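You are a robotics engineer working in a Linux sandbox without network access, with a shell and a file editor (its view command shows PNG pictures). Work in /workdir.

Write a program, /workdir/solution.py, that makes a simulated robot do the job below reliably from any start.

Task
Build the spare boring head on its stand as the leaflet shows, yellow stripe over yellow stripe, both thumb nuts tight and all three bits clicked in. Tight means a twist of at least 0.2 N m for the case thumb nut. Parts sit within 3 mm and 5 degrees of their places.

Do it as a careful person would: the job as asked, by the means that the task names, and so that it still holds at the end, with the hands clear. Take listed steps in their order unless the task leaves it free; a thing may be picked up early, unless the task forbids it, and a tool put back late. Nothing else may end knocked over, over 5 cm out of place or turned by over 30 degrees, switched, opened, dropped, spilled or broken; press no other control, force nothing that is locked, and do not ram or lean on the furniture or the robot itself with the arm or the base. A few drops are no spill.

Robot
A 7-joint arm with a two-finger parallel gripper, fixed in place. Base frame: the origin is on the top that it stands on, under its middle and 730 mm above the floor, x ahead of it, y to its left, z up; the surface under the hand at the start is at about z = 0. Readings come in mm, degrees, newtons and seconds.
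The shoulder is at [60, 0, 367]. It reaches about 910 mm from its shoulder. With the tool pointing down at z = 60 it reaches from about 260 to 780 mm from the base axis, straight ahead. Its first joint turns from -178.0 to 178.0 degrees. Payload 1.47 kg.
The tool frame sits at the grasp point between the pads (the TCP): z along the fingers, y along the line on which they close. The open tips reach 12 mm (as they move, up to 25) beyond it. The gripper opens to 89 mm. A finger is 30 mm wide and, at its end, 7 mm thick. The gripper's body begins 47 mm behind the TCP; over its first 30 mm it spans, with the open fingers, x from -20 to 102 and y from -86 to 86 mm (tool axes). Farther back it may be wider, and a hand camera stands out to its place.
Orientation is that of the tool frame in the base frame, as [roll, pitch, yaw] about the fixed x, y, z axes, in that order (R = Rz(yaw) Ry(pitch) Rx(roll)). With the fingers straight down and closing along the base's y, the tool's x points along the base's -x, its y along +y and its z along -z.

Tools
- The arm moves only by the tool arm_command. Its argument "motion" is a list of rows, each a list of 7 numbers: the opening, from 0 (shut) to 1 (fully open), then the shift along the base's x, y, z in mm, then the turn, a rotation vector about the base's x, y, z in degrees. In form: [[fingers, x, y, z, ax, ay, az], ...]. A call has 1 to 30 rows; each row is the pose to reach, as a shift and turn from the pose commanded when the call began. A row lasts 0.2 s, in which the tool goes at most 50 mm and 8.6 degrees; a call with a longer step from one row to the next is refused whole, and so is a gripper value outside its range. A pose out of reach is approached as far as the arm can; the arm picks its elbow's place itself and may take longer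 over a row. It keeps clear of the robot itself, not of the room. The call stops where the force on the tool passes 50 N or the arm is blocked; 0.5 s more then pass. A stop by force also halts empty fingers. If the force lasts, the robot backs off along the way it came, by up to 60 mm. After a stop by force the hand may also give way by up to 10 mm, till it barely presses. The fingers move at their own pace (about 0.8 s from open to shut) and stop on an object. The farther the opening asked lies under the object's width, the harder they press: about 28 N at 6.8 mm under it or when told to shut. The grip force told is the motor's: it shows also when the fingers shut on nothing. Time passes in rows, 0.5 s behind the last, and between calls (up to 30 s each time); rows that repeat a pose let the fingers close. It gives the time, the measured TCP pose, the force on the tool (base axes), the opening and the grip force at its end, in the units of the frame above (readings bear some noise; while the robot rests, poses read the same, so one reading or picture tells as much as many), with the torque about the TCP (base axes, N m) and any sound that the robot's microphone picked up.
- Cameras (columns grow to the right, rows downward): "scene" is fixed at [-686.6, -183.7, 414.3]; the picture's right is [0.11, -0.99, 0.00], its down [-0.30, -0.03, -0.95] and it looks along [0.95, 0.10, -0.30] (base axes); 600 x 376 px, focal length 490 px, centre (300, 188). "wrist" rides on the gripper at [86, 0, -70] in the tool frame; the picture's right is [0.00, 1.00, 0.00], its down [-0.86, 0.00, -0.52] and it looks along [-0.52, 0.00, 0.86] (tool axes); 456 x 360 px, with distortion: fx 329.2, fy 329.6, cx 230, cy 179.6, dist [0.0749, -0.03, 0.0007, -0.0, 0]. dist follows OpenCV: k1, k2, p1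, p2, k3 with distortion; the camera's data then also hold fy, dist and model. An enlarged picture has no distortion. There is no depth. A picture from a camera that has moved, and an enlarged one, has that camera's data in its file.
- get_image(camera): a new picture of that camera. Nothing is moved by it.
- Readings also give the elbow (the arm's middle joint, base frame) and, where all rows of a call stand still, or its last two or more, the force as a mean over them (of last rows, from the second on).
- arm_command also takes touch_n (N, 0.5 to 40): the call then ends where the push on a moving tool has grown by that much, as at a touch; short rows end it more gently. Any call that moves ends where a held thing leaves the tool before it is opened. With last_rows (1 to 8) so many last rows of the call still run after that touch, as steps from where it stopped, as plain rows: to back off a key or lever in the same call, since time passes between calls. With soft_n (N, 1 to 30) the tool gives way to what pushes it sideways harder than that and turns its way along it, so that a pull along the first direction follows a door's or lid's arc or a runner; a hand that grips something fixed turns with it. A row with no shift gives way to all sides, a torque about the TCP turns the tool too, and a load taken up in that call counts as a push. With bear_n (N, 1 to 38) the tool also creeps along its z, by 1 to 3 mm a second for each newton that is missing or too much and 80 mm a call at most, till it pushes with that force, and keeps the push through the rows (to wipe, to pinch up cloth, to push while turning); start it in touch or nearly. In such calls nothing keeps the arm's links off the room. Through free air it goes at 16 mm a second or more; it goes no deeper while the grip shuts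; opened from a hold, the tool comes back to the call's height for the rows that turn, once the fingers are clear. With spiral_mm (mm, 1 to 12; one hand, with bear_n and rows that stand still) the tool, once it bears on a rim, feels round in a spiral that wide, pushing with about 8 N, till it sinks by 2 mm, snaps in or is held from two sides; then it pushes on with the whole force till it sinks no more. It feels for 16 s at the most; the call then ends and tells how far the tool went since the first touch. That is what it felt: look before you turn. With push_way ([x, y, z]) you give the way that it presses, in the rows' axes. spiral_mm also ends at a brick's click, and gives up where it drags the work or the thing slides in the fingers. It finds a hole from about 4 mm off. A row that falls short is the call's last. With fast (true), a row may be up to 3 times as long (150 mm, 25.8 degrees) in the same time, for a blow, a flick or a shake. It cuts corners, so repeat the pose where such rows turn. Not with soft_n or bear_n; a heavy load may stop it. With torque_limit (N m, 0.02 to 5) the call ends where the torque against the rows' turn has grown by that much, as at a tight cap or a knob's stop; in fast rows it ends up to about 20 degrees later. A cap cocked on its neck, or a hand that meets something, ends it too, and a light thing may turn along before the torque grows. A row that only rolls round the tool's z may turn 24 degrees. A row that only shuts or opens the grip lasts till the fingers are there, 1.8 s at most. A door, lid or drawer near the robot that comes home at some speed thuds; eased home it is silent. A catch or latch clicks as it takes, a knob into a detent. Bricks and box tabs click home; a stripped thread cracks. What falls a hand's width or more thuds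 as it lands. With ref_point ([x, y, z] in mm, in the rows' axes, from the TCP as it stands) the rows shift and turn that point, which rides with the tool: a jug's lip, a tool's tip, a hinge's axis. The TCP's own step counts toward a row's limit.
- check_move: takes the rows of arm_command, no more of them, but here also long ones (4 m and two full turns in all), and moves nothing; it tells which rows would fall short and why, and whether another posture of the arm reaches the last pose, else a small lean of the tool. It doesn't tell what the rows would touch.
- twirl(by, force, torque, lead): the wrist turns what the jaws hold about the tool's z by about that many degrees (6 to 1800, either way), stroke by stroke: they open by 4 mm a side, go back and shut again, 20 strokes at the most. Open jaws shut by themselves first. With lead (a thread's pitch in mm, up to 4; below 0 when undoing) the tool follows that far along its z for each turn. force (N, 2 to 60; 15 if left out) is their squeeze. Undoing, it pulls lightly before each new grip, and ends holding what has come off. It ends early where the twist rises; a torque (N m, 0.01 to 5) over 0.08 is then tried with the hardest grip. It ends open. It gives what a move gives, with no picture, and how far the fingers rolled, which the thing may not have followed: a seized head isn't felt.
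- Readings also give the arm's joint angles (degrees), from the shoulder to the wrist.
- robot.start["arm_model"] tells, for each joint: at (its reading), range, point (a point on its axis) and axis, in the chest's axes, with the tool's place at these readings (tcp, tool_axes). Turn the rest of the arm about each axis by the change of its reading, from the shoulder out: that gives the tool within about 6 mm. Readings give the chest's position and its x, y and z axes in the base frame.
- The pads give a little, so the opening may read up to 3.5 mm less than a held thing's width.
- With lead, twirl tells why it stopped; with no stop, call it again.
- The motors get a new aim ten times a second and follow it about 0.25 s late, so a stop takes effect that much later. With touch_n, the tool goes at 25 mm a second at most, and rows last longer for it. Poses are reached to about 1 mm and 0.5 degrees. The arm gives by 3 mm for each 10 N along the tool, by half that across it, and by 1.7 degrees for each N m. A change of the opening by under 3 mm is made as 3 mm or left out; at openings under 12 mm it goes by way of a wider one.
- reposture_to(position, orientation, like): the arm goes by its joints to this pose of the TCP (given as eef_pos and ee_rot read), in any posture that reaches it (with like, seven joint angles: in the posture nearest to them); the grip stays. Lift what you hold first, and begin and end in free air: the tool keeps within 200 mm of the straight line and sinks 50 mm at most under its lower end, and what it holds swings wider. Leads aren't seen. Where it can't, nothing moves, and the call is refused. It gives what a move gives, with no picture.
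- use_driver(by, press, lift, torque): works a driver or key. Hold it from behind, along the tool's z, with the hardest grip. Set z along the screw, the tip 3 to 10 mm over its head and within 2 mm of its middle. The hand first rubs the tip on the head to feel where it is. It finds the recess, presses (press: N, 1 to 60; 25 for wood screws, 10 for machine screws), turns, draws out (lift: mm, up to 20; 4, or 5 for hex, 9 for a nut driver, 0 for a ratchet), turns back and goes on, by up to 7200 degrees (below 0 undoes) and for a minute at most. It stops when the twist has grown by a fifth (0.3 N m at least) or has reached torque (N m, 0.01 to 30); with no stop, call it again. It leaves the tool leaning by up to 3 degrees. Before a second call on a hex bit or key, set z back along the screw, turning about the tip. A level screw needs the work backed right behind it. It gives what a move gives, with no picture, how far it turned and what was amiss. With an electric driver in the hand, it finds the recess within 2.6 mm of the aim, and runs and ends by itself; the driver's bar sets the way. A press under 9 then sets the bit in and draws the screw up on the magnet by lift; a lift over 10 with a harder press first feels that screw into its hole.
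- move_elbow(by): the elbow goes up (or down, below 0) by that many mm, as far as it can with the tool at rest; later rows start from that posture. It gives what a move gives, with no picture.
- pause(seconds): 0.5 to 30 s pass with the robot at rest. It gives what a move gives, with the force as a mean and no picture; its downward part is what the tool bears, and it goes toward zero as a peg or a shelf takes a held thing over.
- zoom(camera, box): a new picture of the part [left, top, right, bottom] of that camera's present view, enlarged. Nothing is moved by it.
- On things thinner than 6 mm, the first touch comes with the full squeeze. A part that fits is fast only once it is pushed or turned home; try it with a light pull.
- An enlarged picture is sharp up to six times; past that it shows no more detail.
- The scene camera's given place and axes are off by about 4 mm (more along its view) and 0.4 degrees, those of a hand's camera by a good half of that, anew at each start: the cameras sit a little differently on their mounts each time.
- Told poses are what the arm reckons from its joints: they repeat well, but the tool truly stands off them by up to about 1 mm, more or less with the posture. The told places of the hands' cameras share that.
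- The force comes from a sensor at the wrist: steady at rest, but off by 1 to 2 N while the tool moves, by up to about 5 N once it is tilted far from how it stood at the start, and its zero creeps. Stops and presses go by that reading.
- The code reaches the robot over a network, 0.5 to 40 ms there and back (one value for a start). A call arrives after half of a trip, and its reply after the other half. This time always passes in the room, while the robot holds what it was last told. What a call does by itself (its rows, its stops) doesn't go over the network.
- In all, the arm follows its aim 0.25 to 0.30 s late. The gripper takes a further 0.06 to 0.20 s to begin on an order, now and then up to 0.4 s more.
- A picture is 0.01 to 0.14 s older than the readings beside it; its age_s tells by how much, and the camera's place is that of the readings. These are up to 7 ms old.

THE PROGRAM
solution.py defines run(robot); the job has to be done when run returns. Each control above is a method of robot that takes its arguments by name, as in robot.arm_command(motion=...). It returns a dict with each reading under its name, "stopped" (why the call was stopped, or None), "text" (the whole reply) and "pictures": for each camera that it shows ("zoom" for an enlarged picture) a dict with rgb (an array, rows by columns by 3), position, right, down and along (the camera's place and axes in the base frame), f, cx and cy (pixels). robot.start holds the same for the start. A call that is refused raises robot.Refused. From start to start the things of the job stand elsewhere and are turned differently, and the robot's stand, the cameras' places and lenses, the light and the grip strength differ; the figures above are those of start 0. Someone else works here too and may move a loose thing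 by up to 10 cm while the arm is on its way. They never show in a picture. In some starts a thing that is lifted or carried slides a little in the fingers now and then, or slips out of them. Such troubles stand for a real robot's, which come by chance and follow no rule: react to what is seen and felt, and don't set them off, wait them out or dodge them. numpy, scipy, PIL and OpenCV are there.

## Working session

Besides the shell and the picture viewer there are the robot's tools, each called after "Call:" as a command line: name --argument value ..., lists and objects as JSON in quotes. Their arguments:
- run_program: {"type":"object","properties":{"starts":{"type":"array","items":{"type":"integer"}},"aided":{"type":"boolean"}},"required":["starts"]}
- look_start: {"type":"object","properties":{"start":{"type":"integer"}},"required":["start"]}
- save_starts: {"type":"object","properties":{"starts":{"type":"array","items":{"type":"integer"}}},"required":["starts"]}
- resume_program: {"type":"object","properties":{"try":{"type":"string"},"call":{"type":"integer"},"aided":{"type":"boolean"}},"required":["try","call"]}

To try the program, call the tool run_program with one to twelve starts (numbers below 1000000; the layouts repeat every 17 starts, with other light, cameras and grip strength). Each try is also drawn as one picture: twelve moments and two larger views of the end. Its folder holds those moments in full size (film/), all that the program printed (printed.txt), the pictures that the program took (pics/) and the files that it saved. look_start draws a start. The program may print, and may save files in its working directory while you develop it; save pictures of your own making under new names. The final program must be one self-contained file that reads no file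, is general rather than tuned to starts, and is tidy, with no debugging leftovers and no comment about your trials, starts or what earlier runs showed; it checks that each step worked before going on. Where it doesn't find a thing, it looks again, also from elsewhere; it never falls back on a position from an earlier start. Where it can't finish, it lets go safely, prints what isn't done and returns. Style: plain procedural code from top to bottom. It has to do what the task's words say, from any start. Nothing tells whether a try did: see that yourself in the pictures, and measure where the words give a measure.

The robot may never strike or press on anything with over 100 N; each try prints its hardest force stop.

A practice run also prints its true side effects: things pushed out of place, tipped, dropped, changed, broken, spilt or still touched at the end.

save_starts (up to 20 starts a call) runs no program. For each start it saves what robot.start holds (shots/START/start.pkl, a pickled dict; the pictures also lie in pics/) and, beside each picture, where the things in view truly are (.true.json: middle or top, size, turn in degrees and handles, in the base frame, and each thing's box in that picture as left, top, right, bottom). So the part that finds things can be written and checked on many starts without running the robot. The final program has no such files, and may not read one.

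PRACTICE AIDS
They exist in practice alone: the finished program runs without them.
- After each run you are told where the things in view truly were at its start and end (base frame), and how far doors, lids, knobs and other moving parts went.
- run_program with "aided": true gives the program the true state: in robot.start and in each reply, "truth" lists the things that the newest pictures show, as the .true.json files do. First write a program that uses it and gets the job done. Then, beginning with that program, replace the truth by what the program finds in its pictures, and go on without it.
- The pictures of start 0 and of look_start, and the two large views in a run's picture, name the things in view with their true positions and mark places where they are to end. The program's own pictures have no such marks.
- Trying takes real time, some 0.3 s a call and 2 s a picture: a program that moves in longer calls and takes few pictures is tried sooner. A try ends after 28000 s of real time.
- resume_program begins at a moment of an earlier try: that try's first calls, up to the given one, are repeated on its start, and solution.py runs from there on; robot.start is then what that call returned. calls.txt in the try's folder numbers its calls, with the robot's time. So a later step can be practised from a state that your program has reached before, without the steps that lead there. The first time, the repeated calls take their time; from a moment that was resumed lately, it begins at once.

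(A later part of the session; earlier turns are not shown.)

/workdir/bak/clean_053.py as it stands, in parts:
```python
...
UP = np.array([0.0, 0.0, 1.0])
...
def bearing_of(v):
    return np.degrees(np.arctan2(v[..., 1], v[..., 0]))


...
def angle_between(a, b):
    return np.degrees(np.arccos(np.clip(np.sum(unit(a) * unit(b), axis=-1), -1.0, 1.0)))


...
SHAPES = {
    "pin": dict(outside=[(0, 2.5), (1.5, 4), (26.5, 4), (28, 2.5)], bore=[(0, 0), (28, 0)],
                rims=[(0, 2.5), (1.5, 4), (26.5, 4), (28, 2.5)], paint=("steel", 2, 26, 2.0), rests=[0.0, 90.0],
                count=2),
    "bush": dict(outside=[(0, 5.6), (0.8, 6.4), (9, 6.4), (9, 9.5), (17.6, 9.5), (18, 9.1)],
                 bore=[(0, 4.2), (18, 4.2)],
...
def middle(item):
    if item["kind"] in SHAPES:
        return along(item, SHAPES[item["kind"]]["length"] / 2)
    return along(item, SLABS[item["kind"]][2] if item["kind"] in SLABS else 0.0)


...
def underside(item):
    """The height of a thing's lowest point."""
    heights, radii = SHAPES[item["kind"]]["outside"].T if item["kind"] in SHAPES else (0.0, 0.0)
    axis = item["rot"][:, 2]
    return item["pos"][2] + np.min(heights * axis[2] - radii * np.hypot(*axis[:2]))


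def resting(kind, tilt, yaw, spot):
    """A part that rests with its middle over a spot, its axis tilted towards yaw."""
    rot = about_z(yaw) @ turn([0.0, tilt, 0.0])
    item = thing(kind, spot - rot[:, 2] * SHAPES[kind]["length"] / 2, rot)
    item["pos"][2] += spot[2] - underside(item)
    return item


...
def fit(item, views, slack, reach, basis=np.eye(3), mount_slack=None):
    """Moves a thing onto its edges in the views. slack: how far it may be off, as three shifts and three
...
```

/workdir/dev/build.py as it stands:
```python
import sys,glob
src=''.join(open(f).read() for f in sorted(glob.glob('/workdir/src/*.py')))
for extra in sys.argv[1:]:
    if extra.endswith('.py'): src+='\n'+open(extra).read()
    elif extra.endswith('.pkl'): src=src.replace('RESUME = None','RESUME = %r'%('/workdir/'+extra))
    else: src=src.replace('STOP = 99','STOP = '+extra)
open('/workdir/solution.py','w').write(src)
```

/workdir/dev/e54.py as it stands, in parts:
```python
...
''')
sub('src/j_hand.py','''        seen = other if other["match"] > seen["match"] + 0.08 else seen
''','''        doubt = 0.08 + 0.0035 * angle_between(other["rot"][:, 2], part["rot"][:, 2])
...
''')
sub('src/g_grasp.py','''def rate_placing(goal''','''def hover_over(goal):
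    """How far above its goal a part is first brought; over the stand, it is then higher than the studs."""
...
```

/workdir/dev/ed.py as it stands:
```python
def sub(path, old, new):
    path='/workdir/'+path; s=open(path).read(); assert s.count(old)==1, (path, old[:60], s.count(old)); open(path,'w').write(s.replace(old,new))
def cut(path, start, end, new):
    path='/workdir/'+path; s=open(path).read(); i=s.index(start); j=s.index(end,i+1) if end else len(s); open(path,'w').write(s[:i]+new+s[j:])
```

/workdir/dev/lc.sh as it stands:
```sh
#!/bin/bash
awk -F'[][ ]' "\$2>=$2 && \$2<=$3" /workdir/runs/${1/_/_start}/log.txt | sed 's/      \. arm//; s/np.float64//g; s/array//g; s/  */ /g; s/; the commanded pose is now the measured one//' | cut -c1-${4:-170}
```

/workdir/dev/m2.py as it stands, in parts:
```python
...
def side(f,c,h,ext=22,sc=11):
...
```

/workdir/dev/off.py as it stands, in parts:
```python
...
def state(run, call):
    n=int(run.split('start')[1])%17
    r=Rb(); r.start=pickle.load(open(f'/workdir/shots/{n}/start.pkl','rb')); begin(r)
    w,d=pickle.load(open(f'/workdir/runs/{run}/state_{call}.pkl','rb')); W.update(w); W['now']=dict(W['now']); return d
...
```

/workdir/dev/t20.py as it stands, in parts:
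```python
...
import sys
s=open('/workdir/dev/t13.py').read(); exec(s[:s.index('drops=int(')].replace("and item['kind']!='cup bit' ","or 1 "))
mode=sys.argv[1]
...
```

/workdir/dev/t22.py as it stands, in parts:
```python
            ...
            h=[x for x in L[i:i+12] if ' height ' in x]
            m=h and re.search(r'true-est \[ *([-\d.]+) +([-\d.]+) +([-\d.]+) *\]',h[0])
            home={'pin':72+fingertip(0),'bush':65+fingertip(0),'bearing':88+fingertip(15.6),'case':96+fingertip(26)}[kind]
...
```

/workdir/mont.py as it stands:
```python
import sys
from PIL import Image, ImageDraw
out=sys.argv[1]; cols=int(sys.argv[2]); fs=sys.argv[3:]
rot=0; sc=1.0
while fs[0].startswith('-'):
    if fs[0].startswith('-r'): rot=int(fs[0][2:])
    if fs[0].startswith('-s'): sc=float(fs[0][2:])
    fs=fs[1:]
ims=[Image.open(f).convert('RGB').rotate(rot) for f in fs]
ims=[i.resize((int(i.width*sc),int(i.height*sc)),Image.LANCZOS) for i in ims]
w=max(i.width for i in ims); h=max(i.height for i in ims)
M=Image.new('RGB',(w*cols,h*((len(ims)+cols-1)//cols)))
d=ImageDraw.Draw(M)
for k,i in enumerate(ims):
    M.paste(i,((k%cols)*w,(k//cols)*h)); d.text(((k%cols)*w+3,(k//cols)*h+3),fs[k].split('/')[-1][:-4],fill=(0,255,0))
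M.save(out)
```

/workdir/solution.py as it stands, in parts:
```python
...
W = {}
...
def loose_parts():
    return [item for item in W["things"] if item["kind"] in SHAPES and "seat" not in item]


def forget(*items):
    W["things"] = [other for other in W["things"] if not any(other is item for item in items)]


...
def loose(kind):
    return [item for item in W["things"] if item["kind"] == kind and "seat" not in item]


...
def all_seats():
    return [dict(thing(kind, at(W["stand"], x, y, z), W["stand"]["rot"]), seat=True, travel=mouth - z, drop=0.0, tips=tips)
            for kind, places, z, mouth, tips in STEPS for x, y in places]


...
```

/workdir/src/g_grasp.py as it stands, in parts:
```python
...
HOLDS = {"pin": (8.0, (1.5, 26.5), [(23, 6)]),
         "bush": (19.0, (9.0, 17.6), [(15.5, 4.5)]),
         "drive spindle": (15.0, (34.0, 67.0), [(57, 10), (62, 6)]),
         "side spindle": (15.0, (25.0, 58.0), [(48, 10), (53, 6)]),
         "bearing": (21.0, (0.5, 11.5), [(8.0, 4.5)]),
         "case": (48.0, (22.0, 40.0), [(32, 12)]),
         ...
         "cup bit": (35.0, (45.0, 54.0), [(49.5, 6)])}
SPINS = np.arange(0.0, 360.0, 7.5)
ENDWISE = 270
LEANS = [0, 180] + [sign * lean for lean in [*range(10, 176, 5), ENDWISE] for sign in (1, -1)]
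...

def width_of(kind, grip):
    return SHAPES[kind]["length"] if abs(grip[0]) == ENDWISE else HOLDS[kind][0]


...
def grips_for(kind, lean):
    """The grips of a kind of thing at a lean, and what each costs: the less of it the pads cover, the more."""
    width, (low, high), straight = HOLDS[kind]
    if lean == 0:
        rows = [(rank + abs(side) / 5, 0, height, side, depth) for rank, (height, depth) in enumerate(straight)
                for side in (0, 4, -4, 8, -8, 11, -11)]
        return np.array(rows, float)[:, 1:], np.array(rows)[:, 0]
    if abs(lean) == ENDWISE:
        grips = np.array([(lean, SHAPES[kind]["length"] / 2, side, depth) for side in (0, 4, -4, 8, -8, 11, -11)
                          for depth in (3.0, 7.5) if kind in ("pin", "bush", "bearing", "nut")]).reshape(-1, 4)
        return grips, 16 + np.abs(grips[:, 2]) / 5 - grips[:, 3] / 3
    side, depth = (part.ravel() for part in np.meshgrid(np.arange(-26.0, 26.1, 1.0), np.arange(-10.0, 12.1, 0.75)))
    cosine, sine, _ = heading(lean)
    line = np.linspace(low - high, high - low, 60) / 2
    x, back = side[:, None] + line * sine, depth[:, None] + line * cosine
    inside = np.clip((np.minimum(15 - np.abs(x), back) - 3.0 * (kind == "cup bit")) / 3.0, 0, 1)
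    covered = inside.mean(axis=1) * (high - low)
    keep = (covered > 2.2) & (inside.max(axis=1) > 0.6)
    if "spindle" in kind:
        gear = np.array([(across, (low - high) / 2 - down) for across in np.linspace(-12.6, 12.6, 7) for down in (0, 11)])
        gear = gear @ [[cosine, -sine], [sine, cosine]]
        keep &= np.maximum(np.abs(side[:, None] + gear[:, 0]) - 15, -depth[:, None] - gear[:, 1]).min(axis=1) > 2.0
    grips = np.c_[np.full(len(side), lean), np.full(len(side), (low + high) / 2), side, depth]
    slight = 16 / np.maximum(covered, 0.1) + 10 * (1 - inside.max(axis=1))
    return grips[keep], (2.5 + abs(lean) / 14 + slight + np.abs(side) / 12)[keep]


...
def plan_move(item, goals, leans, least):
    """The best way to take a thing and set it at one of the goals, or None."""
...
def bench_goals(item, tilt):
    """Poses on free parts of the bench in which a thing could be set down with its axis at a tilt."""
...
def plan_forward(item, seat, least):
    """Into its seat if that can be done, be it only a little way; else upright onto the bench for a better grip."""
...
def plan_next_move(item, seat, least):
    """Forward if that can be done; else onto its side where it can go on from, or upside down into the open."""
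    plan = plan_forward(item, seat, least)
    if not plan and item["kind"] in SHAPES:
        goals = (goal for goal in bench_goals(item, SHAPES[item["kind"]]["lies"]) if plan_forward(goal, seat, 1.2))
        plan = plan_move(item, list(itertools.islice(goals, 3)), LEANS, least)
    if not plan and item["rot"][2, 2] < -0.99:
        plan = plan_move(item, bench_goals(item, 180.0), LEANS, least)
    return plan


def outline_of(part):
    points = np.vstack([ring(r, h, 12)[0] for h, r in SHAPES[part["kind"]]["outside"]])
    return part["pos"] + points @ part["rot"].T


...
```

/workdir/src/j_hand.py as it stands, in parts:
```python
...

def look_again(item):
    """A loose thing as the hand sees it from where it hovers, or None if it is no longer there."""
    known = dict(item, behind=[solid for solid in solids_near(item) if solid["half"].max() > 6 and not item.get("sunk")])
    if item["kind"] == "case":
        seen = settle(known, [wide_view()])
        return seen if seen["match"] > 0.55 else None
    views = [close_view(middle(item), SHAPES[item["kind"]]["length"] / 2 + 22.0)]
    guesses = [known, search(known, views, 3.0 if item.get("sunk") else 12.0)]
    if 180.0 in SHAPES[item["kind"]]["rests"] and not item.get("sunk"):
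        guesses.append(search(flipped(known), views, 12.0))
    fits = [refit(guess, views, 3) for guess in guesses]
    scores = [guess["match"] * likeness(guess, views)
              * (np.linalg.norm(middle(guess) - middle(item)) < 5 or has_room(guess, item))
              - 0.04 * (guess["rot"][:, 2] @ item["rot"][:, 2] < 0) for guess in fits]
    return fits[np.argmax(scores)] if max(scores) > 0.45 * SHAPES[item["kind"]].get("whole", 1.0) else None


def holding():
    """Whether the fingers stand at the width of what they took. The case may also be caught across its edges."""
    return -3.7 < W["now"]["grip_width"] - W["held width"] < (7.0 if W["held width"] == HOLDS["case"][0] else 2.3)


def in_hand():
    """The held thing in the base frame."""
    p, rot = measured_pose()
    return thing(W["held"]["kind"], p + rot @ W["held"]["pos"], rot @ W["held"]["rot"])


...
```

View /tmp/m.png

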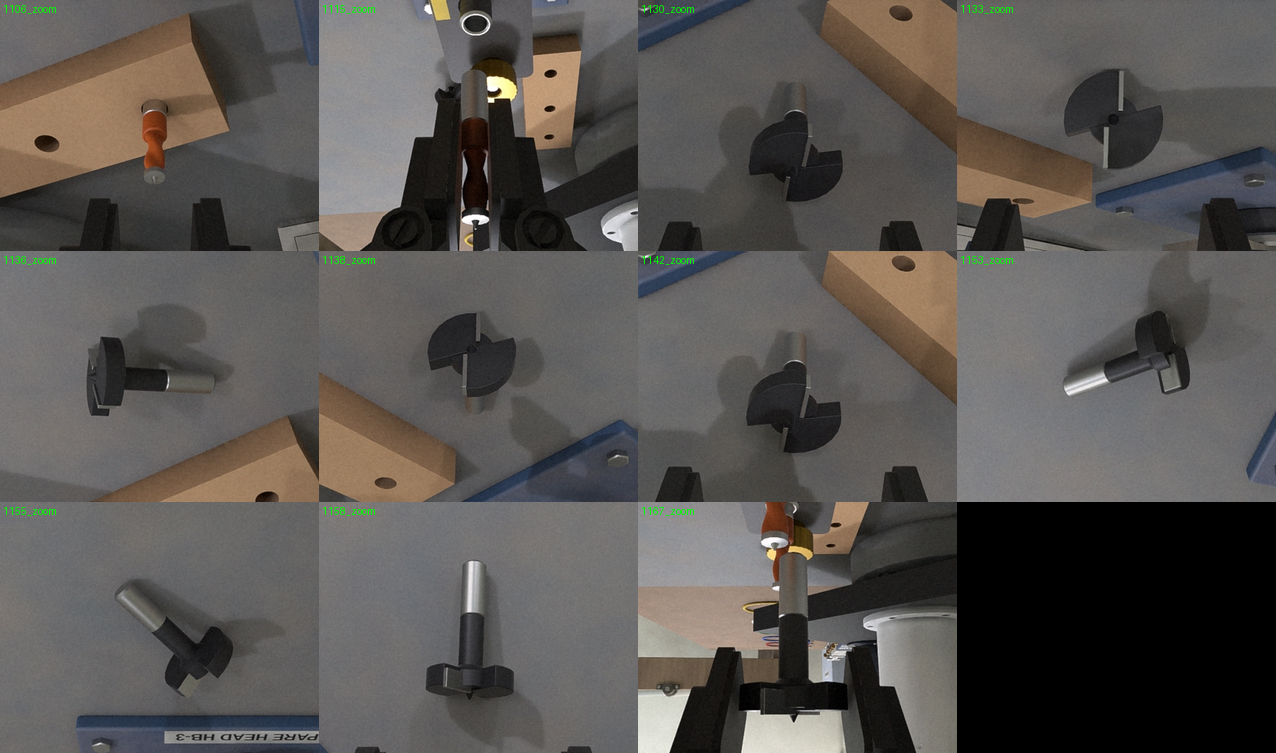

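```bash
cd /workdir && for d in runs/04[5-9]_* runs/05[0-2]_*; do [ -f $d/log.txt ] || continue; grep -v '      \.' $d/log.txt | sed 's/np.float64//g; s/array//g; s/  */ /g; s/true-est//g' | awk -v n=$(basename $d | sed 's/start//') '/ plan \(/{p=$0} / look \(/{ if (p !~ /\), (0|1|180), \(/ && p !~ /cup bit/) {k=p; sub(/.*plan \(/,"",k); sub(/, \(\[.*\]\), [0-9]+, \(\[/," L",k); sub(/,.*/,"",k); l=$0; sub(/.*look \(/,"",l); print n,k,l}}'; done | cut -c1-140
```

```text
045_12 'pin' L-85. 0.88, ([-0.2, 0.3, -0.1]), ' [ 0.5 0.5 -1.1] tilt 64 vs 63.7')
045_12 'pin' L-85. 0.82, ([ 1.9, -0.7, 0.9]), ' [ 0.1 -0.3 -0.9] tilt 90 vs 90.6')
045_12 'pin' L-40.  0.68, ([ 0. , -0.7, -0.1]), ' [-1. 0.7 0.1] tilt 90 vs 90.1')
045_12 'pin' L-85. 0.86, ([ 0.5, -0.1, -0.3]), ' [-0.1 0.3 -0. ] tilt 90 vs 89.3')
045_12 'pin' L-45.  0.72, ([ 0.7, -0.7, -0. ]), ' [-0.2 0.7 0. ] tilt 90 vs 90.0')
045_12 'pin' L85. 0.78, ([-0.1, 0. , 0.1]), ' [-0.2 1.7 0.1] tilt 90 vs 90.9')
045_12 'pin' L-35.  0.86, ([-0. , -3.3, 0.8]), ' [-2. 1.3 -0.8] tilt 90 vs 91.6')
045_13 'bush' L-15.  0.88, ([-1.2, 1. , -0.6]), ' [ 0.8 -1.7 1.3] tilt 71 vs 72.7')
045_13 'bush' L-20.  0.89, ([-1.3, -0.4, -0.2]), ' [ 0.5 -1.5 1.5] tilt 71 vs 72.6')
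045_2 'bush' L-85.  0.88, ([ 0.6, 1. , -0.6]), ' [-0.3 -1. 1.1] tilt 70 vs 70.3')
045_2 'bush' L-40.  0.89, ([ 1.4, -0.5, -0.4]), ' [-0. -0.1 0.9] tilt 90 vs 89.6')
046_12 'pin' L-25.  0.73, ([2.1, 0.1, 3.2]), ' [-1.5 1.5 -3.7] tilt 90 vs 76.5')
046_12 'pin' L-15.  0.79, ([ 0.1, -0. , -2.5]), ' [-1.5 1.5 -1.2] tilt 90 vs 91.1')
047_206 'bush' L45.  0.83, ([-0.3, -0.2, -0.2]), ' [ 0.2 -0.3 0.5] tilt 70 vs 71.5')
047_206 'bush' L-40.  0.88, ([-0.5, -0.2, -0.6]), ' [-0.1 -0.5 1.1] tilt 90 vs 89.7')
047_206 'nut' L65.  0.78, ([ 3.5, -1.5, -0.5]), ' [0.1 0.1 0.6] tilt 90 vs 90.5')
047_206 'nut' L-50.  0.72, ([-0. , -0.2, 1.2]), ' [ 0.1 0.3 -0.6] tilt 90 vs 89.6')
047_206 'nut' L-40.  0.75, ([-0.1, -0. , 1.5]), ' [-0.5 0.4 -1.4] tilt 90 vs 89.8')
047_206 'nut' L65.  0.8, ([ 4.5, -0.7, -0.3]), ' [207.6 28.7 -3.6] tilt 0 vs 89.0')
047_206 'nut' L65.  0.79, ([ 0.7, -1.4, 0. ]), ' [206.9 30. -3.6] tilt 0 vs 89.6')
047_206 'nut' L65.  0.8, ([-3.1, 3.4, -0.4]), ' [-0.2 0.2 0.5] tilt 90 vs 90.3')
047_206 'nut' L65.  0.82, ([ 0.1, 0.2, -0.4]), ' [-0.4 0. 0.9] tilt 90 vs 89.3')
047_215 'bush' L-40.  0.87, ([ 1.4, -6.1, -1.5]), ' [-0.9 0.9 1. ] tilt 70 vs 72.4')
047_215 'bush' L-25.  0.89, ([ 0.2, 0.2, -0.3]), ' [-1.1 0.7 1.3] tilt 70 vs 72.2')
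047_216 'pin' L-45. 0.84, ([-0.1, 0.2, 0.1]), ' [0.3 0.3 0. ] tilt 64 vs 64.0')
047_216 'pin' L95. 0.83, ([-0.2, -0.2, 0.3]), ' [0.1 0.6 0.1] tilt 90 vs 90.9')
047_216 'pin' L-35.  0.84, ([-0.2, -0.8, -0.1]), ' [0.2 0.8 0.1] tilt 90 vs 90.6')
047_220 'pin' L 0. 0.73, ([-10.6, 13.6, -0.6]), ' [ 10.9 -13.4 -0.3] tilt 5 vs 1.7')
047_220 'pin' L 0. 0.68, ([-9.7, 15.3, -0.7]), ' [ 9.1 -15.7 0.4] tilt 5 vs 1.2')
047_220 'pin' L 0. 0.69, ([-0.3, 0.9, -0. ]), ' [ 10.2 -15.3 -0.3] tilt 5 vs 1.7')
047_220 'pin' L-60.  0.75, ([0.5, 0.4, 0.1]), ' [-0.7 -0.4 0.5] tilt 119 vs 62.3')
047_220 'pin' L-90.  0.82, ([-2. , -1.5, 0.1]), ' [-0. 0.5 0.3] tilt 90 vs 89.5')
047_220 'pin' L50. 0.62, ([ 0.4, 0. , -0. ]), ' [-0.4 -1. 0. ] tilt 90 vs 90.1')
047_220 'pin' L-90.  0.69, ([-0.3, 0.2, 0.3]), ' [ 0.2 0.1 -0.1] tilt 90 vs 89.0')
047_220 'pin' L-35.  0.71, ([ 0. , -1.6, 0. ]), ' [ 0.1 -0.5 -0. ] tilt 90 vs 90.2')
047_220 'pin' L-90.  0.83, ([-0.8, 0.2, 0.3]), ' [ 0.6 -0.1 0.3] tilt 90 vs 89.4')
047_220 'pin' L-35.  0.76, ([ 0.7, -0.1, -0. ]), ' [-0.5 0. 0. ] tilt 90 vs 90.3')
050_205 'pin' L270. 0.81, ([ 2.6, 0.4, -0.6]), ' [ 0. 0. -2.] tilt 90 vs 90.6')
050_205 'pin' L-85. 0.79, ([ 0.6, -0.8, -0. ]), ' [-0.4 0.2 0. ] tilt 90 vs 89.5')
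050_205 'pin' L-40.  0.7, ([-0.4, -0.1, 0.3]), ' [ 0.3 -0.2 -0.3] tilt 90 vs 91.0')
050_207 'bush' L-40.  0.86, ([ 2.6, -2. , -2.4]), ' [-1.4 0.9 1.9] tilt 70 vs 72.2')
050_207 'bush' L-20.  0.88, ([-0. , -0.5, -0.6]), ' [-1.4 1.5 2.4] tilt 70 vs 72.2')
050_216 'pin' L-85. 0.82, ([-0. , -0.3, 0.2]), ' [ 0.1 0.5 -0.5] tilt 64 vs 64.5')
050_216 'pin' L-85. 0.83, ([1.7, 0.2, 0.4]), ' [ 0.3 0.8 -0.4] tilt 90 vs 89.0')
050_216 'pin' L-40.  0.79, ([ 0.9, -3.3, 0.5]), ' [-0.9 0.3 -0.5] tilt 90 vs 90.3')
050_216 'pin' L270. 0.86, ([0.1, 0.1, 0.6]), ' [-0.9 0.6 -0.5] tilt 90 vs 91.2')
050_216 'pin' L-40.  0.79, ([ 0.1, -1.2, 0.1]), ' [-0.1 1.2 -0.1] tilt 90 vs 90.9')
050_216 'pin' L-40.  0.77, ([ 0.7, 0.3, -0.1]), ' [-0.8 0.9 -0. ] tilt 90 vs 90.7')
050_216 'pin' L-40.  0.79, ([ 0.5, 0.4, -0. ]), ' [ 0. 0.2 -0.1] tilt 90 vs 90.6')
050_216 'pin' L270. 0.76, ([-0. , -0.3, 0.2]), ' [ 0.1 1.3 -0.2] tilt 90 vs 91.3')
050_216 'pin' L-40.  0.86, ([-2. , -3.1, 0.5]), ' [ 0. 1.1 -0.5] tilt 90 vs 90.6')
050_216 'pin' L-40.  0.87, ([ 0.1, 0. , -0.1]), ' [-0.1 1. -0.3] tilt 90 vs 90.7')
050_216 'bush' L270.  0.79, ([ 0.2, 1. , -0.7]), ' [-0.3 -0. -0.3] tilt 90 vs 89.5')
050_216 'bush' L 95.  0.88, ([ 0.1, 0.1, -0.8]), ' [-0.2 -0.1 0.2] tilt 90 vs 90.5')
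050_216 'bush' L100.  0.88, ([-0.2, 0.2, -0.1]), ' [ 0.1 -0.1 0.3] tilt 90 vs 91.0')
050_216 'bush' L65.  0.89, ([-1.6, -3.1, -1.2]), ' [-0.4 2.1 1.7] tilt 90 vs 91.8')
050_216 'bush' L-30.  0.89, ([ 0.2, 0.6, -0. ]), ' [-0.5 1.5 1.7] tilt 90 vs 89.8')
050_216 'drive spindle' L-100.  0.75, ([1. , 0.3, 0. ]), ' [-0.2 0. -0.7] tilt 98 vs 97.9')
050_216 'drive spindle' L-50.  0.78, ([ 0. , -4.4, -0.9]), ' [-0. 0.4 0.5] tilt 97 vs 97.5')
050_216 'drive spindle' L-55.  0.78, ([-0.2, 0.3, 0.2]), ' [0.2 0.1 0.2] tilt 97 vs 97.3')
050_216 'drive spindle' L-55.  0.79, ([1. , 0.7, 0.4]), ' [-0.5 -0.1 -0.1] tilt 98 vs 97.2')
051_205 'bush' L-10.  0.92, ([ 0.1, -0.7, -0.1]), ' [0.3 0.4 1.1] tilt 71 vs 70.6')
051_207 'bush' L-40.  0.85, ([-1.8, -0.7, -1.1]), ' [-2. 0.7 1.6] tilt 90 vs 91.9')
051_216 'pin' L-95.  0.85, ([ 0.8, -0.4, 0.4]), ' [-0.3 0.3 -0.9] tilt 64 vs 64.7')
051_216 'pin' L-85. 0.84, ([ 0.6, -0.2, 0.4]), ' [ 0.4 0.2 -0.4] tilt 90 vs 89.7')
051_216 'pin' L-40.  0.79, ([0.5, 0.3, 0.4]), ' [-0.5 0.7 -0.4] tilt 90 vs 90.2')
051_216 'pin' L-95. 0.86, ([0.3, 0.2, 0.2]), ' [-0.4 0.4 -0.1] tilt 90 vs 89.8')
051_216 'pin' L-35.  0.89, ([-1.6, -0.3, -0.2]), ' [1.1 0.1 0.2] tilt 90 vs 90.7')
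051_216 'pin' L270. 0.86, ([-0. , 0.6, 0.1]), ' [-0.5 0.3 -0.1] tilt 90 vs 89.3')
051_216 'pin' L-35.  0.87, ([ 1.3, -0.2, 0.4]), ' [-0.3 1.2 -0.4] tilt 90 vs 90.6')
051_216 'bush' L100.  0.89, ([-0.6, -0.2, -0.4]), ' [0.4 0.2 0.6] tilt 90 vs 90.3')
051_216 'bush' L-35.  0.88, ([ 0.3, -0.1, -1. ]), ' [-0.3 0.1 0.5] tilt 90 vs 89.8')
052_306 'pin' L-90.  0.83, ([-0.3, 0. , 0.6]), ' [ 0.3 0. -0.1] tilt 90 vs 89.2')
052_306 'pin' L-40.  0.68, ([-0.2, 0.1, 0.3]), ' [-0.6 -0.1 -0.3] tilt 90 vs 90.8')
052_306 'side spindle' L-95.  0.58, ([-0.3, 0.4, 0.1]), ' [ 0.8 0.6 -0.2] tilt 97 vs 97.2')
052_306 'side spindle' L-55.  0.69, ([ 0.1, 9.7, -0.7]), ' [ 0. -0.2 -0.2] tilt 98 vs 97.7')
052_306 'side spindle' L60.  0.72, ([ 1.8, -0.3, -0.1]), ' [-1.8 0.2 -0.2] tilt 98 vs 97.9')
052_311 'bush' L65.  0.89, ([-0.9, -0.9, -1.5]), ' [0.8 0.6 1.1] tilt 90 vs 90.2')
052_315 'bush' L-105.  0.86, ([-0.6, -0.8, -0.6]), ' [1.3 0.9 1.2] tilt 90 vs 87.7')
052_315 'bush' L-40.  0.87, ([-4.3, -2.8, -0.7]), ' [0.6 0. 0.2] tilt 90 vs 89.5')
052_315 'bush' L-40.  0.86, ([-0.2, -0.1, -0.1]), ' [0.8 0.1 0.3] tilt 90 vs 89.4')
052_315 'bush' L65.  0.88, ([-0.1, 1.5, -1. ]), ' [-0.5 -1.9 0.7] tilt 90 vs 92.1')
052_315 'side spindle' L-10.  0.85, ([ 0. , -0.2, -0.6]), ' [0.1 0.5 0.9] tilt 24 vs 24.0')
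052_317 'bush' L-35.  0.9, ([ 6.3, 1.9, -1.3]), ' [-0.3 0.1 0.8] tilt 70 vs 69.9')
052_317 'bush' L-15.  0.9, ([ 0.2, -0. , -0.2]), ' [-0.5 0.1 1.1] tilt 70 vs 72.1')
```

```bash
cd /workdir && cat > dev/e58.py <<'E'
import sys; sys.path.insert(0,'/workdir/dev')
from ed import *
g='src/g_grasp.py'
sub(g,'''SPINS = np.arange''','''CUP_BIT_SHANK = (10.0, (2.0, 21.0), [])
SPINS = np.arange''')
sub(g,'''def width_of(kind, grip):
    return SHAPES[kind]["length"] if abs(grip[0]) == ENDWISE else HOLDS[kind][0]
''','''def hold_of(kind, lean):
    """The cup bit is taken by its cup, unless the fingers come from the end of its shank."""
    return CUP_BIT_SHANK if kind == "cup bit" and abs(lean) >= 120 else HOLDS[kind]


def width_of(kind, grip):
    return SHAPES[kind]["length"] if abs(grip[0]) == ENDWISE else hold_of(kind, grip[0])[0]
''')
sub(g,'''the less of it the pads cover, the more."""
    width, (low, high), straight = HOLDS[kind]''','''the less of it the pads cover, the more.
    A grip in which the cup bit's cup hides its shank from the camera costs extra."""
    width, (low, high), straight = hold_of(kind, lean)''')
cut(g,'''    if "spindle" in kind:
        gear =''','''    grips = np.c_[''','''    bulges = np.reshape([(across, height - (low + high) / 2) for height, r in SHAPES.get(kind, {}).get("outside", [])
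                         for across in np.linspace(-r, r, 7) if 2 * r > width + 2], (-1, 2))
    x, back = (bulges @ [[cosine, -sine], [sine, cosine]]).T
    keep &= np.maximum(np.abs(side[:, None] + x) - 15, -depth[:, None] - back).min(axis=1, initial=np.inf) > 2.0
''')
sub(g,'''    slight = 16 / np.maximum(covered, 0.1) + 10 * (1 - inside.max(axis=1))
''','''    slight = 16 / np.maximum(covered, 0.1) + 10 * (1 - inside.max(axis=1)) + 15 * (kind == "cup bit" and 0 < lean < 80)
''')
sub(g,'''    if not plan and item["rot"][2, 2] < -0.99:
        plan = plan_move(item, bench_goals(item, 180.0), LEANS, least)''','''    if not plan and item["rot"][2, 2] < -0.94:
        plan = plan_move(item, bench_goals(item, max(SHAPES[item["kind"]]["rests"])), LEANS, least)''')
h='src/j_hand.py'
sub(h,'''def look_again(item):''','''def at_rest(part, views):
    """A cup bit that lies on the bench, refitted at the tilt at which it rests there: one view tells little of that."""
    kind, axis = part["kind"], part["rot"][:, 2]
    if kind != "cup bit" or abs(angle_between(axis, UP) - SHAPES[kind]["lies"]) > 7.0 or underside(part) > 4.0:
        return part
    lying = resting(kind, SHAPES[kind]["lies"], bearing_of(axis), middle(part) * [1, 1, 0])
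    return fit({**part, **lying}, views, (2, 2, 0.3, 0, 0, 4), 1.5)


def look_again(item):''')
sub(h,'''    return fits[np.argmax(scores)] if max(scores) > 0.45 * SHAPES[item["kind"]].get("whole", 1.0) else None''',
'''    found = max(scores) > 0.45 * SHAPES[item["kind"]].get("whole", 1.0)
    return at_rest(fits[np.argmax(scores)], views) if found else None''')
E
python3 dev/e58.py; cat dev/lib.py | head -20; python3 - <<'E'
import numpy as np
A={};B={}
import glob
exec(open('/workdir/bak/clean_053.py').read(),A); exec(''.join(open(f).read() for f in sorted(glob.glob('/workdir/src/*.py'))),B)
for k in A['HOLDS']:
    d=[l for l in A['LEANS'] if not all(np.array_equal(a,b) for a,b in zip(A['grips_for'](k,l),B['grips_for'](k,l)))]
    print(k,d)
print([(l,len(B['grips_for']('cup bit',l)[0])) for l in (120,135,150,180,-135,270)])
E
(timeout 560 python3 dev/t20.py up 8 0 2 > /tmp/a.txt 2>&1 &  timeout 560 python3 dev/t20.py start $(seq 0 16) > /tmp/b.txt 2>&1; wait); cat /tmp/a.txt /tmp/b.txt
```

```text
import pickle,sys,time,glob,json
exec(''.join(open(f).read() for f in sorted(glob.glob('/workdir/src/*.py'))))
np.set_printoptions(suppress=True,precision=2,linewidth=170)
def draw(view,items,sc=1.0,col=(0,255,0)):
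    im=cv2.resize(view['rgb'],None,fx=sc,fy=sc,interpolation=cv2.INTER_CUBIC).copy()
    for it in items:
        P,_=visible_edges(it,view,max(0.7,3*pixel_size(view,middle(it))/sc))
        for u in (project(view,P)+.5)*sc-.5: im[int(np.clip(round(u[1]),0,im.shape[0]-1)),int(np.clip(round(u[0]),0,im.shape[1]-1))]=col
    return im
def show(ims,cols,out='/workdir/pics/m.png'):
    h=max(i.shape[0] for i in ims); w=max(i.shape[1] for i in ims); M=np.zeros((h*((len(ims)+cols-1)//cols),w*cols,3),np.uint8)
    for k,i in enumerate(ims): M[k//cols*h:k//cols*h+i.shape[0],k%cols*w:k%cols*w+i.shape[1]]=i
    cv2.imwrite(out,M[...,::-1])
def loadpic(f,width=88.8):
    d=json.load(open(f[:-4]+'.json')); return make_view(cv2.imread(f)[...,::-1].copy(),d,d['f'],[d['cx'],d['cy']],width)
def yaw_of(it): return round(float(bearing_of(it['rot'][:,0])),1)
W['mount error']=np.zeros(6)
pin []
bush []
drive spindle []
side spindle []
bearing []
case []
nut []
drill []
cup bit [180, 10, 15, 20, 25, 30, 35, 40, 45, 50, 55, 60, 65, 70, 75, 120, -120, 125, -125, 130, -130, 135, -135, 140, -140, 145, -145, 150, -150, 155, -155, 160, -160, 165, -165, 170, -170, 175, -175]
[(120, 415), (135, 439), (150, 462), (180, 418), (-135, 439), (270, 0)]
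8 150 s [630.  17.  29.] cup 165>B165:-150c18 cup 165>B165:-120c15 cup 165>B165:-120c15 cup 165>B165:-120c15 cup 165>B165:-120c15 cup 165>B165:-120c15 cup 165>B165:-120c15 cup 165>B165:-120c15 LOOP
8 14 s [463. 256.  29.] cup 165>B74:-110c22 cup 74>S:-35c10
8 8 s [268. 269.  29.] cup 165>B74:-100c18 cup 74>S:-35c10
8 7 s [459. 258.  29.] cup 165>B74:-100c18 cup 74>S:-35c10
8 14 s [599.   8.  29.] cup 165>B74:-110c25 cup 74>S:-35c10
0 15 s [ 179. -253.   29.] cup 165>B74:-115c30 cup 74>S:-25c9
0 40 s [242.  37.  29.] cup 165>B165:155c19 cup 165>B74:-115c19 cup 74>S:-25c9
0 14 s [454.  31.  29.] cup 165>B74:-115c21 cup 74>S:-25c9
0 14 s [ 208. -242.   29.] cup 165>B74:-110c24 cup 74>S:-25c9
0 33 s [ 367. -181.   29.] cup 165>B165:-135c18 cup 165>B74:-115c19 cup 74>S:-25c9
2 162 s [596. 265.  29.] cup 165>B165:145c17 cup 165>B165:-120c15 cup 165>B165:-120c15 cup 165>B165:-120c15 cup 165>B165:-120c15 cup 165>B165:-120c15 cup 165>B165:-120c15 cup 165>B165:-120c15 LOOP
0 3 s [ 150. -379.   14.] cup 75>S:-20c12
1 5 s [207.  10.  14.] cup 77>S:-30c17
2 2 s [ 28. 237.  11.] cup 73>S:-10c21
3 4 s [ 205. -165.   12.] cup 77>S:-65c14
4 2 s [ 167. -302.   12.] cup 77>S:-20c12
5 2 s [  48. -476.   13.] cup 78>S:-50c13
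6 4 s [280.  45.  13.] cup 73>S:-10c12
7 7 s [ 160. -284.   12.] cup 74>S:-60c12
8 3 s [217. -25.  12.] cup 75>S:-10c13
9 3 s [ -24. -409.   13.] cup 74>S:-30c13
10 2 s [ 141. -177.   13.] cup 77>S:-15c15
11 3 s [  75. -203.   12.] cup 73>S:-65c19
12 1 s [401. 285.  12.] cup 72>S:-10c10
13 6 s [380.  90.  12.] cup 73>S:-60c12
14 4 s [  -3. -322.   12.] cup 77>S:-25c13
15 2 s [ 122. -386.   12.] cup 72>S:-40c12
16 4 s [291. -46.  12.] cup 74>S:-50c12
```

```bash
cd /workdir && cat > dev/e59.py <<'E'
import sys; sys.path.insert(0,'/workdir/dev')
from ed import *
g='src/g_grasp.py'
cut(g,'''    plan = plan_forward(item, seat, least)
    if not plan and item["kind"] in SHAPES:''','''def outline_of''','''    plan = plan_forward(item, seat, least)
    if plan or item["kind"] not in SHAPES:
        return plan
    shape = SHAPES[item["kind"]]
    goals = (goal for goal in bench_goals(item, shape["lies"]) if plan_forward(goal, seat, 1.2))
    plan = plan_move(item, list(itertools.islice(goals, 3)), LEANS, least)
    if plan or item["rot"][2, 2] > -0.94:
        return plan
    return (plan_move(item, list(itertools.islice(goals, 0, None, 3)), LEANS, least)
            or plan_move(item, bench_goals(item, max(shape["rests"])), LEANS, least))


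''')
E
python3 dev/e59.py; (timeout 570 python3 dev/t20.py up 8 5 > /tmp/a.txt 2>&1 &  timeout 570 python3 dev/t20.py up 2 13 > /tmp/b.txt 2>&1; wait); cat /tmp/a.txt /tmp/b.txt
```

```text
8 59 s [630.  17.  29.] cup 165>B74:135c25 cup 74>S:-65c13
8 14 s [463. 256.  29.] cup 165>B74:-110c22 cup 74>S:-35c10
8 8 s [268. 269.  29.] cup 165>B74:-100c18 cup 74>S:-35c10
8 7 s [459. 258.  29.] cup 165>B74:-100c18 cup 74>S:-35c10
8 15 s [599.   8.  29.] cup 165>B74:-110c25 cup 74>S:-35c10
5 59 s [ 274. -208.   29.] cup 165>B74:-105c19 cup 74>S:-15c12
5 62 s [ 140. -348.   29.] cup 165>B74:-105c24 cup 74>S:-15c12
5 144 s [  71. -159.   29.] cup 165>B165:150c23 cup 165>B165:120c17 cup 165>B74:-100c18 cup 74>S:-35c10
5 64 s [  29. -369.   51.] cup 165>B74:115c23 cup 74>S:-65c16
5 132 s [ 278. -141.   29.] cup 165>B165:160c18 cup 165>B74:120c21 cup 74>S:-55c12
2 77 s [596. 265.  29.] cup 165>B74:135c24 cup 74>S:-25c12
2 67 s [362.  52.  29.] cup 165>B74:135c22 cup 74>S:-25c12
2 65 s [287. 226.  29.] cup 165>B74:135c25 cup 74>S:-25c12
2 15 s [208. -26.  29.] cup 165>B74:-115c28 cup 74>S:-40c10
2 64 s [517. 219.  29.] cup 165>B74:120c20 cup 74>S:-25c12
13 18 s [462. -39.  29.] cup 165>B74:-115c26 cup 74>S:-40c10
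13 83 s [406. 342.  29.] cup 165>B74:130c25 cup 74>S:-65c14
13 18 s [221. 101.  29.] cup 165>B74:-110c27 cup 74>S:-40c10
13 79 s [408. 346.  29.] cup 165>B74:130c25 cup 74>S:-65c14
```

```bash
cd /workdir && python3 dev/build.py dev/w.py 0
```

```text
(no output)
```

Call:
run_program --starts '[416]' --aided true

```text
start 416: the program ran to its end; ended at 153 s after 181 calls; force stops 0; side effects: none; picture: runs/054_start416/film.png
truly, at the start (base frame, mm): bronze bush middle [730.0, 340.0, 9.0], turned -101.0 degrees; side spindle middle [573.0, 436.0, 30.0], turned 50.0 degrees; needle bearing middle [573.0, 63.0, 6.0], turned 74.0 degrees; bronze bush middle [692.0, 123.0, 9.0], turned 78.0 degrees; drive spindle middle [542.0, 477.0, 34.0], turned -102.0 degrees; needle bearing middle [422.0, -128.0, 6.0], turned -17.0 degrees; bronze bush middle [605.0, 182.0, 9.0], turned 126.0 degrees; side spindle middle [519.0, 320.0, 30.0], turned 174.0 degrees; needle bearing middle [195.0, -100.0, 6.0], turned -63.0 degrees; dowel pin middle [631.0, 434.0, 14.0], turned -61.0 degrees; gear case middle [218.0, 136.0, 20.0], turned -167.0 degrees; case thumb nut middle [674.0, 236.0, 9.0], turned 97.0 degrees; case thumb nut middle [630.0, 137.0, 9.0], turned 166.0 degrees; dowel drill middle [367.0, -10.0, 34.0], turned 139.0 degrees; hinge cup bit middle [216.0, -25.0, 12.0], turned -134.0 degrees; dowel drill middle [332.0, -51.0, 34.0], turned 139.0 degrees
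truly, at the end (base frame, mm): bronze bush middle [730.0, 340.0, 9.0], turned -101.0 degrees; side spindle middle [573.0, 436.0, 30.0], turned 50.0 degrees; needle bearing middle [573.0, 63.0, 6.0], turned 74.0 degrees; bronze bush middle [692.0, 123.0, 9.0], turned 78.0 degrees; drive spindle middle [542.0, 477.0, 34.0], turned -102.0 degrees; needle bearing middle [422.0, -128.0, 6.0], turned -17.0 degrees; bronze bush middle [605.0, 182.0, 9.0], turned 126.0 degrees; side spindle middle [519.0, 320.0, 30.0], turned 174.0 degrees; needle bearing middle [195.0, -100.0, 6.0], turned -63.0 degrees; gear case middle [218.0, 136.0, 20.0], turned -167.0 degrees; case thumb nut middle [674.0, 236.0, 9.0], turned 97.0 degrees; case thumb nut middle [630.0, 137.0, 9.0], turned 166.0 degrees; dowel drill middle [367.0, -10.0, 34.0], turned 139.0 degrees; hinge cup bit middle [216.0, -25.0, 12.0], turned -134.0 degrees; dowel drill middle [332.0, -51.0, 34.0], turned 139.0 degrees; bit holder middle [332.0, -51.0, 11.0], turned -131.0 degrees
left 0
```

```bash
cd /workdir && ls runs/054_start416/*.pkl && python3 - <<'E'
exec(open('/workdir/dev/off.py').read())
d=state('054_start416',181)
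forget(*loose_parts(),*loose('case')); W['things']+=all_seats()[:-1]; d['n']=16
pickle.dump(({k:v for k,v in W.items() if k not in ('robot','now')},d),open('/workdir/runs/054_start416/state_cup.pkl','wb')); print([t['kind'] for t in W['things']], len(all_seats()))
E
python3 dev/build.py dev/w.py runs/054_start416/state_cup.pkl; grep -n "^RESUME" solution.py
```

```text
runs/054_start416/state_181.pkl
['stand', 'leaflet', 'spindle holder', 'bit holder', 'pin', 'pin', 'bush', 'bush', 'bush', 'drive spindle', 'side spindle', 'side spindle', 'bearing', 'bearing', 'bearing', 'case', 'nut', 'nut', 'drill', 'drill'] 17
2304:RESUME = '/workdir/runs/054_start416/state_cup.pkl'
```

Call:
resume_program --try "053_start416" --call 1205 --aided true

```text
start 416: the program ran to its end; ended at 2003 s after 144 calls; force stops 0; side effects: none; picture: runs/055_start416/film.png
truly, at the start (base frame, mm): bronze bush middle [730.0, 340.0, 9.0], turned -101.0 degrees; side spindle middle [573.0, 436.0, 30.0], turned 50.0 degrees; needle bearing middle [573.0, 63.0, 6.0], turned 74.0 degrees; bronze bush middle [692.0, 123.0, 9.0], turned 78.0 degrees; drive spindle middle [542.0, 477.0, 34.0], turned -102.0 degrees; needle bearing middle [422.0, -128.0, 6.0], turned -17.0 degrees; bronze bush middle [605.0, 182.0, 9.0], turned 126.0 degrees; side spindle middle [519.0, 320.0, 30.0], turned 174.0 degrees; needle bearing middle [195.0, -100.0, 6.0], turned -63.0 degrees; dowel pin middle [631.0, 434.0, 14.0], turned -61.0 degrees; gear case middle [218.0, 136.0, 20.0], turned -167.0 degrees; case thumb nut middle [674.0, 236.0, 9.0], turned 97.0 degrees; case thumb nut middle [630.0, 137.0, 9.0], turned 166.0 degrees; dowel drill middle [367.0, -10.0, 34.0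], turned 139.0 degrees; hinge cup bit middle [216.0, -25.0, 12.0], turned -134.0 degrees; dowel drill middle [332.0, -51.0, 34.0], turned 139.0 degrees
truly, at the end (base frame, mm): side spindle middle [481.0, 120.0, 80.0], turned 76.0 degrees; drive spindle middle [468.0, 98.0, 75.0], turned -134.0 degrees; side spindle middle [446.0, 86.0, 80.0], turned 173.0 degrees; gear case middle [466.0, 100.0, 76.0], turned -135.0 degrees; case thumb nut middle [513.0, 148.0, 105.0], turned -178.0 degrees; case thumb nut middle [417.0, 52.0, 105.0], turned -121.0 degrees; dowel drill middle [446.0, 86.0, 120.0], turned 155.0 degrees; hinge cup bit middle [468.0, 98.0, 120.0], turned -57.0 degrees; dowel drill middle [481.0, 120.0, 120.0], turned 125.0 degrees; bit holder middle [332.0, -51.0, 11.0], turned -131.0 degrees; spindle holder middle [614.0, 313.0, 14.0], turned -135.0 degrees; leaflet middle [633.0, -153.0, 133.0], turned -134.0 degrees
left 0
```

```bash
cd /workdir; grep -v '      \.' runs/055_start416/log.txt | sed 's/np.float64//g; s/array//g; s/  */ /g; s/true-est//g' | cut -c1-190; ls runs/055_start416/*.jpg; python3 mont.py /tmp/m.png 3 -s0.9 runs/055_start416/v*.jpg
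```

```text
[181 1748s] STATE 16 cup bit real 0
[269 1843s] inspect True
[269 1843s] look_for True
[269 1843s] plan ('cup bit', ([629.7, 18.1, 26.8]), 166, ([120. , 11.5, -3. , 5.8]), False, (21.9))
[273 1878s] look (0.61, ([ 3.2, 2.6, -0.2]), ' [-2.9 -3.6 1.4] tilt 166 vs 167.0')
[273 1878s] take False
[273 1878s] plan ('cup bit', ([632.9, 20.6, 26.6]), 167, ([120. , 11.5, -3. , 5.8]), False, (22.1))
[276 1910s] look (0.61, ([ 1.4, 0.5, -0.3]), ' [-4.3 -4.2 1.7] tilt 166 vs 166.5')
[282 1921s] take True
[283 1921s] REFUSED reposture_to it found no way there; nothing moved
[287 1927s] hold True 0.65 1 fit-nom [ 0.2 -0.1 0.6] 0.9 NOM  [ 2.5 -3. 2.3] tilt 76 vs 74.3 NOW  [ 2.5 -3. 2.3] tilt 76 vs 74.3
[289 1930s] carry True
[293 1935s] plan ('cup bit', ([410.3, 417.5, 12.6]), 74, ([-10. , 49.5, -1. , 11. ]), True, (9.9))
[298 1946s] look None
[303 1952s] inspect True
[303 1952s] look_for True
[303 1952s] take False
[303 1952s] plan ('cup bit', ([418.8, 418.6, 12.7]), 74, ([-25. , 49.5, 0. , 9.5]), True, (10.6))
[306 1971s] look (0.55, ([ 1.1, -1.6, -0.2]), ' [ 0.2 0.1 -0.5] tilt 74 vs 74.5')
[312 1982s] take True
[315 1988s] hold True 0.63 5 fit-nom [ 0.1 -0. -0.6] 0.3 NOM  [ 1.1 -0.6 -1. ] tilt 0 vs 0.1 NOW  [ 1.1 -0.6 -1. ] tilt 0 vs 0.1
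[317 1991s] carry True
[323 2000s] work_down True
[325 2003s] click_in 0.0
[325 2003s] FILLED cup bit
[325 2003s] STATE end real 297
runs/055_start416/v0287_hold.jpg
runs/055_start416/v0315_hold.jpg
```

View /tmp/m.png

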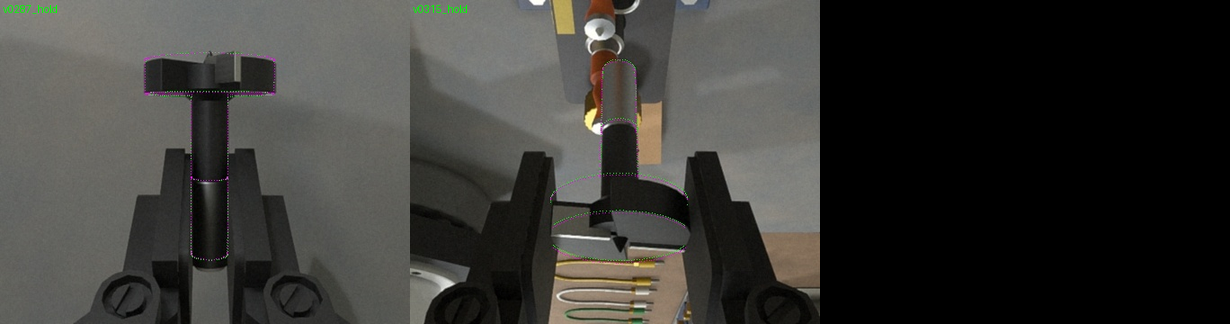

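```bash
cd /workdir && cat > dev/e60.py <<'E'
import sys; sys.path.insert(0,'/workdir/dev')
from ed import *
cut('src/j_hand.py','def holding():','def in_hand','''def holding():
    """Whether the fingers stand at the width of what they took. The case may also be caught across its edges, and the
    cup bit across its notches."""
    less, more = {HOLDS["case"][0]: (3.7, 7.0), HOLDS["cup bit"][0]: (10.0, 2.3)}.get(W["held width"], (3.7, 2.3))
    return -less < W["now"]["grip_width"] - W["held width"] < more


''')
E
python3 dev/e60.py; python3 dev/build.py; python3 -c "import ast;ast.parse(open('solution.py').read());print('ok')"; grep -c RESUME solution.py; cp -r src bak/src_056; cp solution.py bak/clean_056.py
```

```text
ok
0
```

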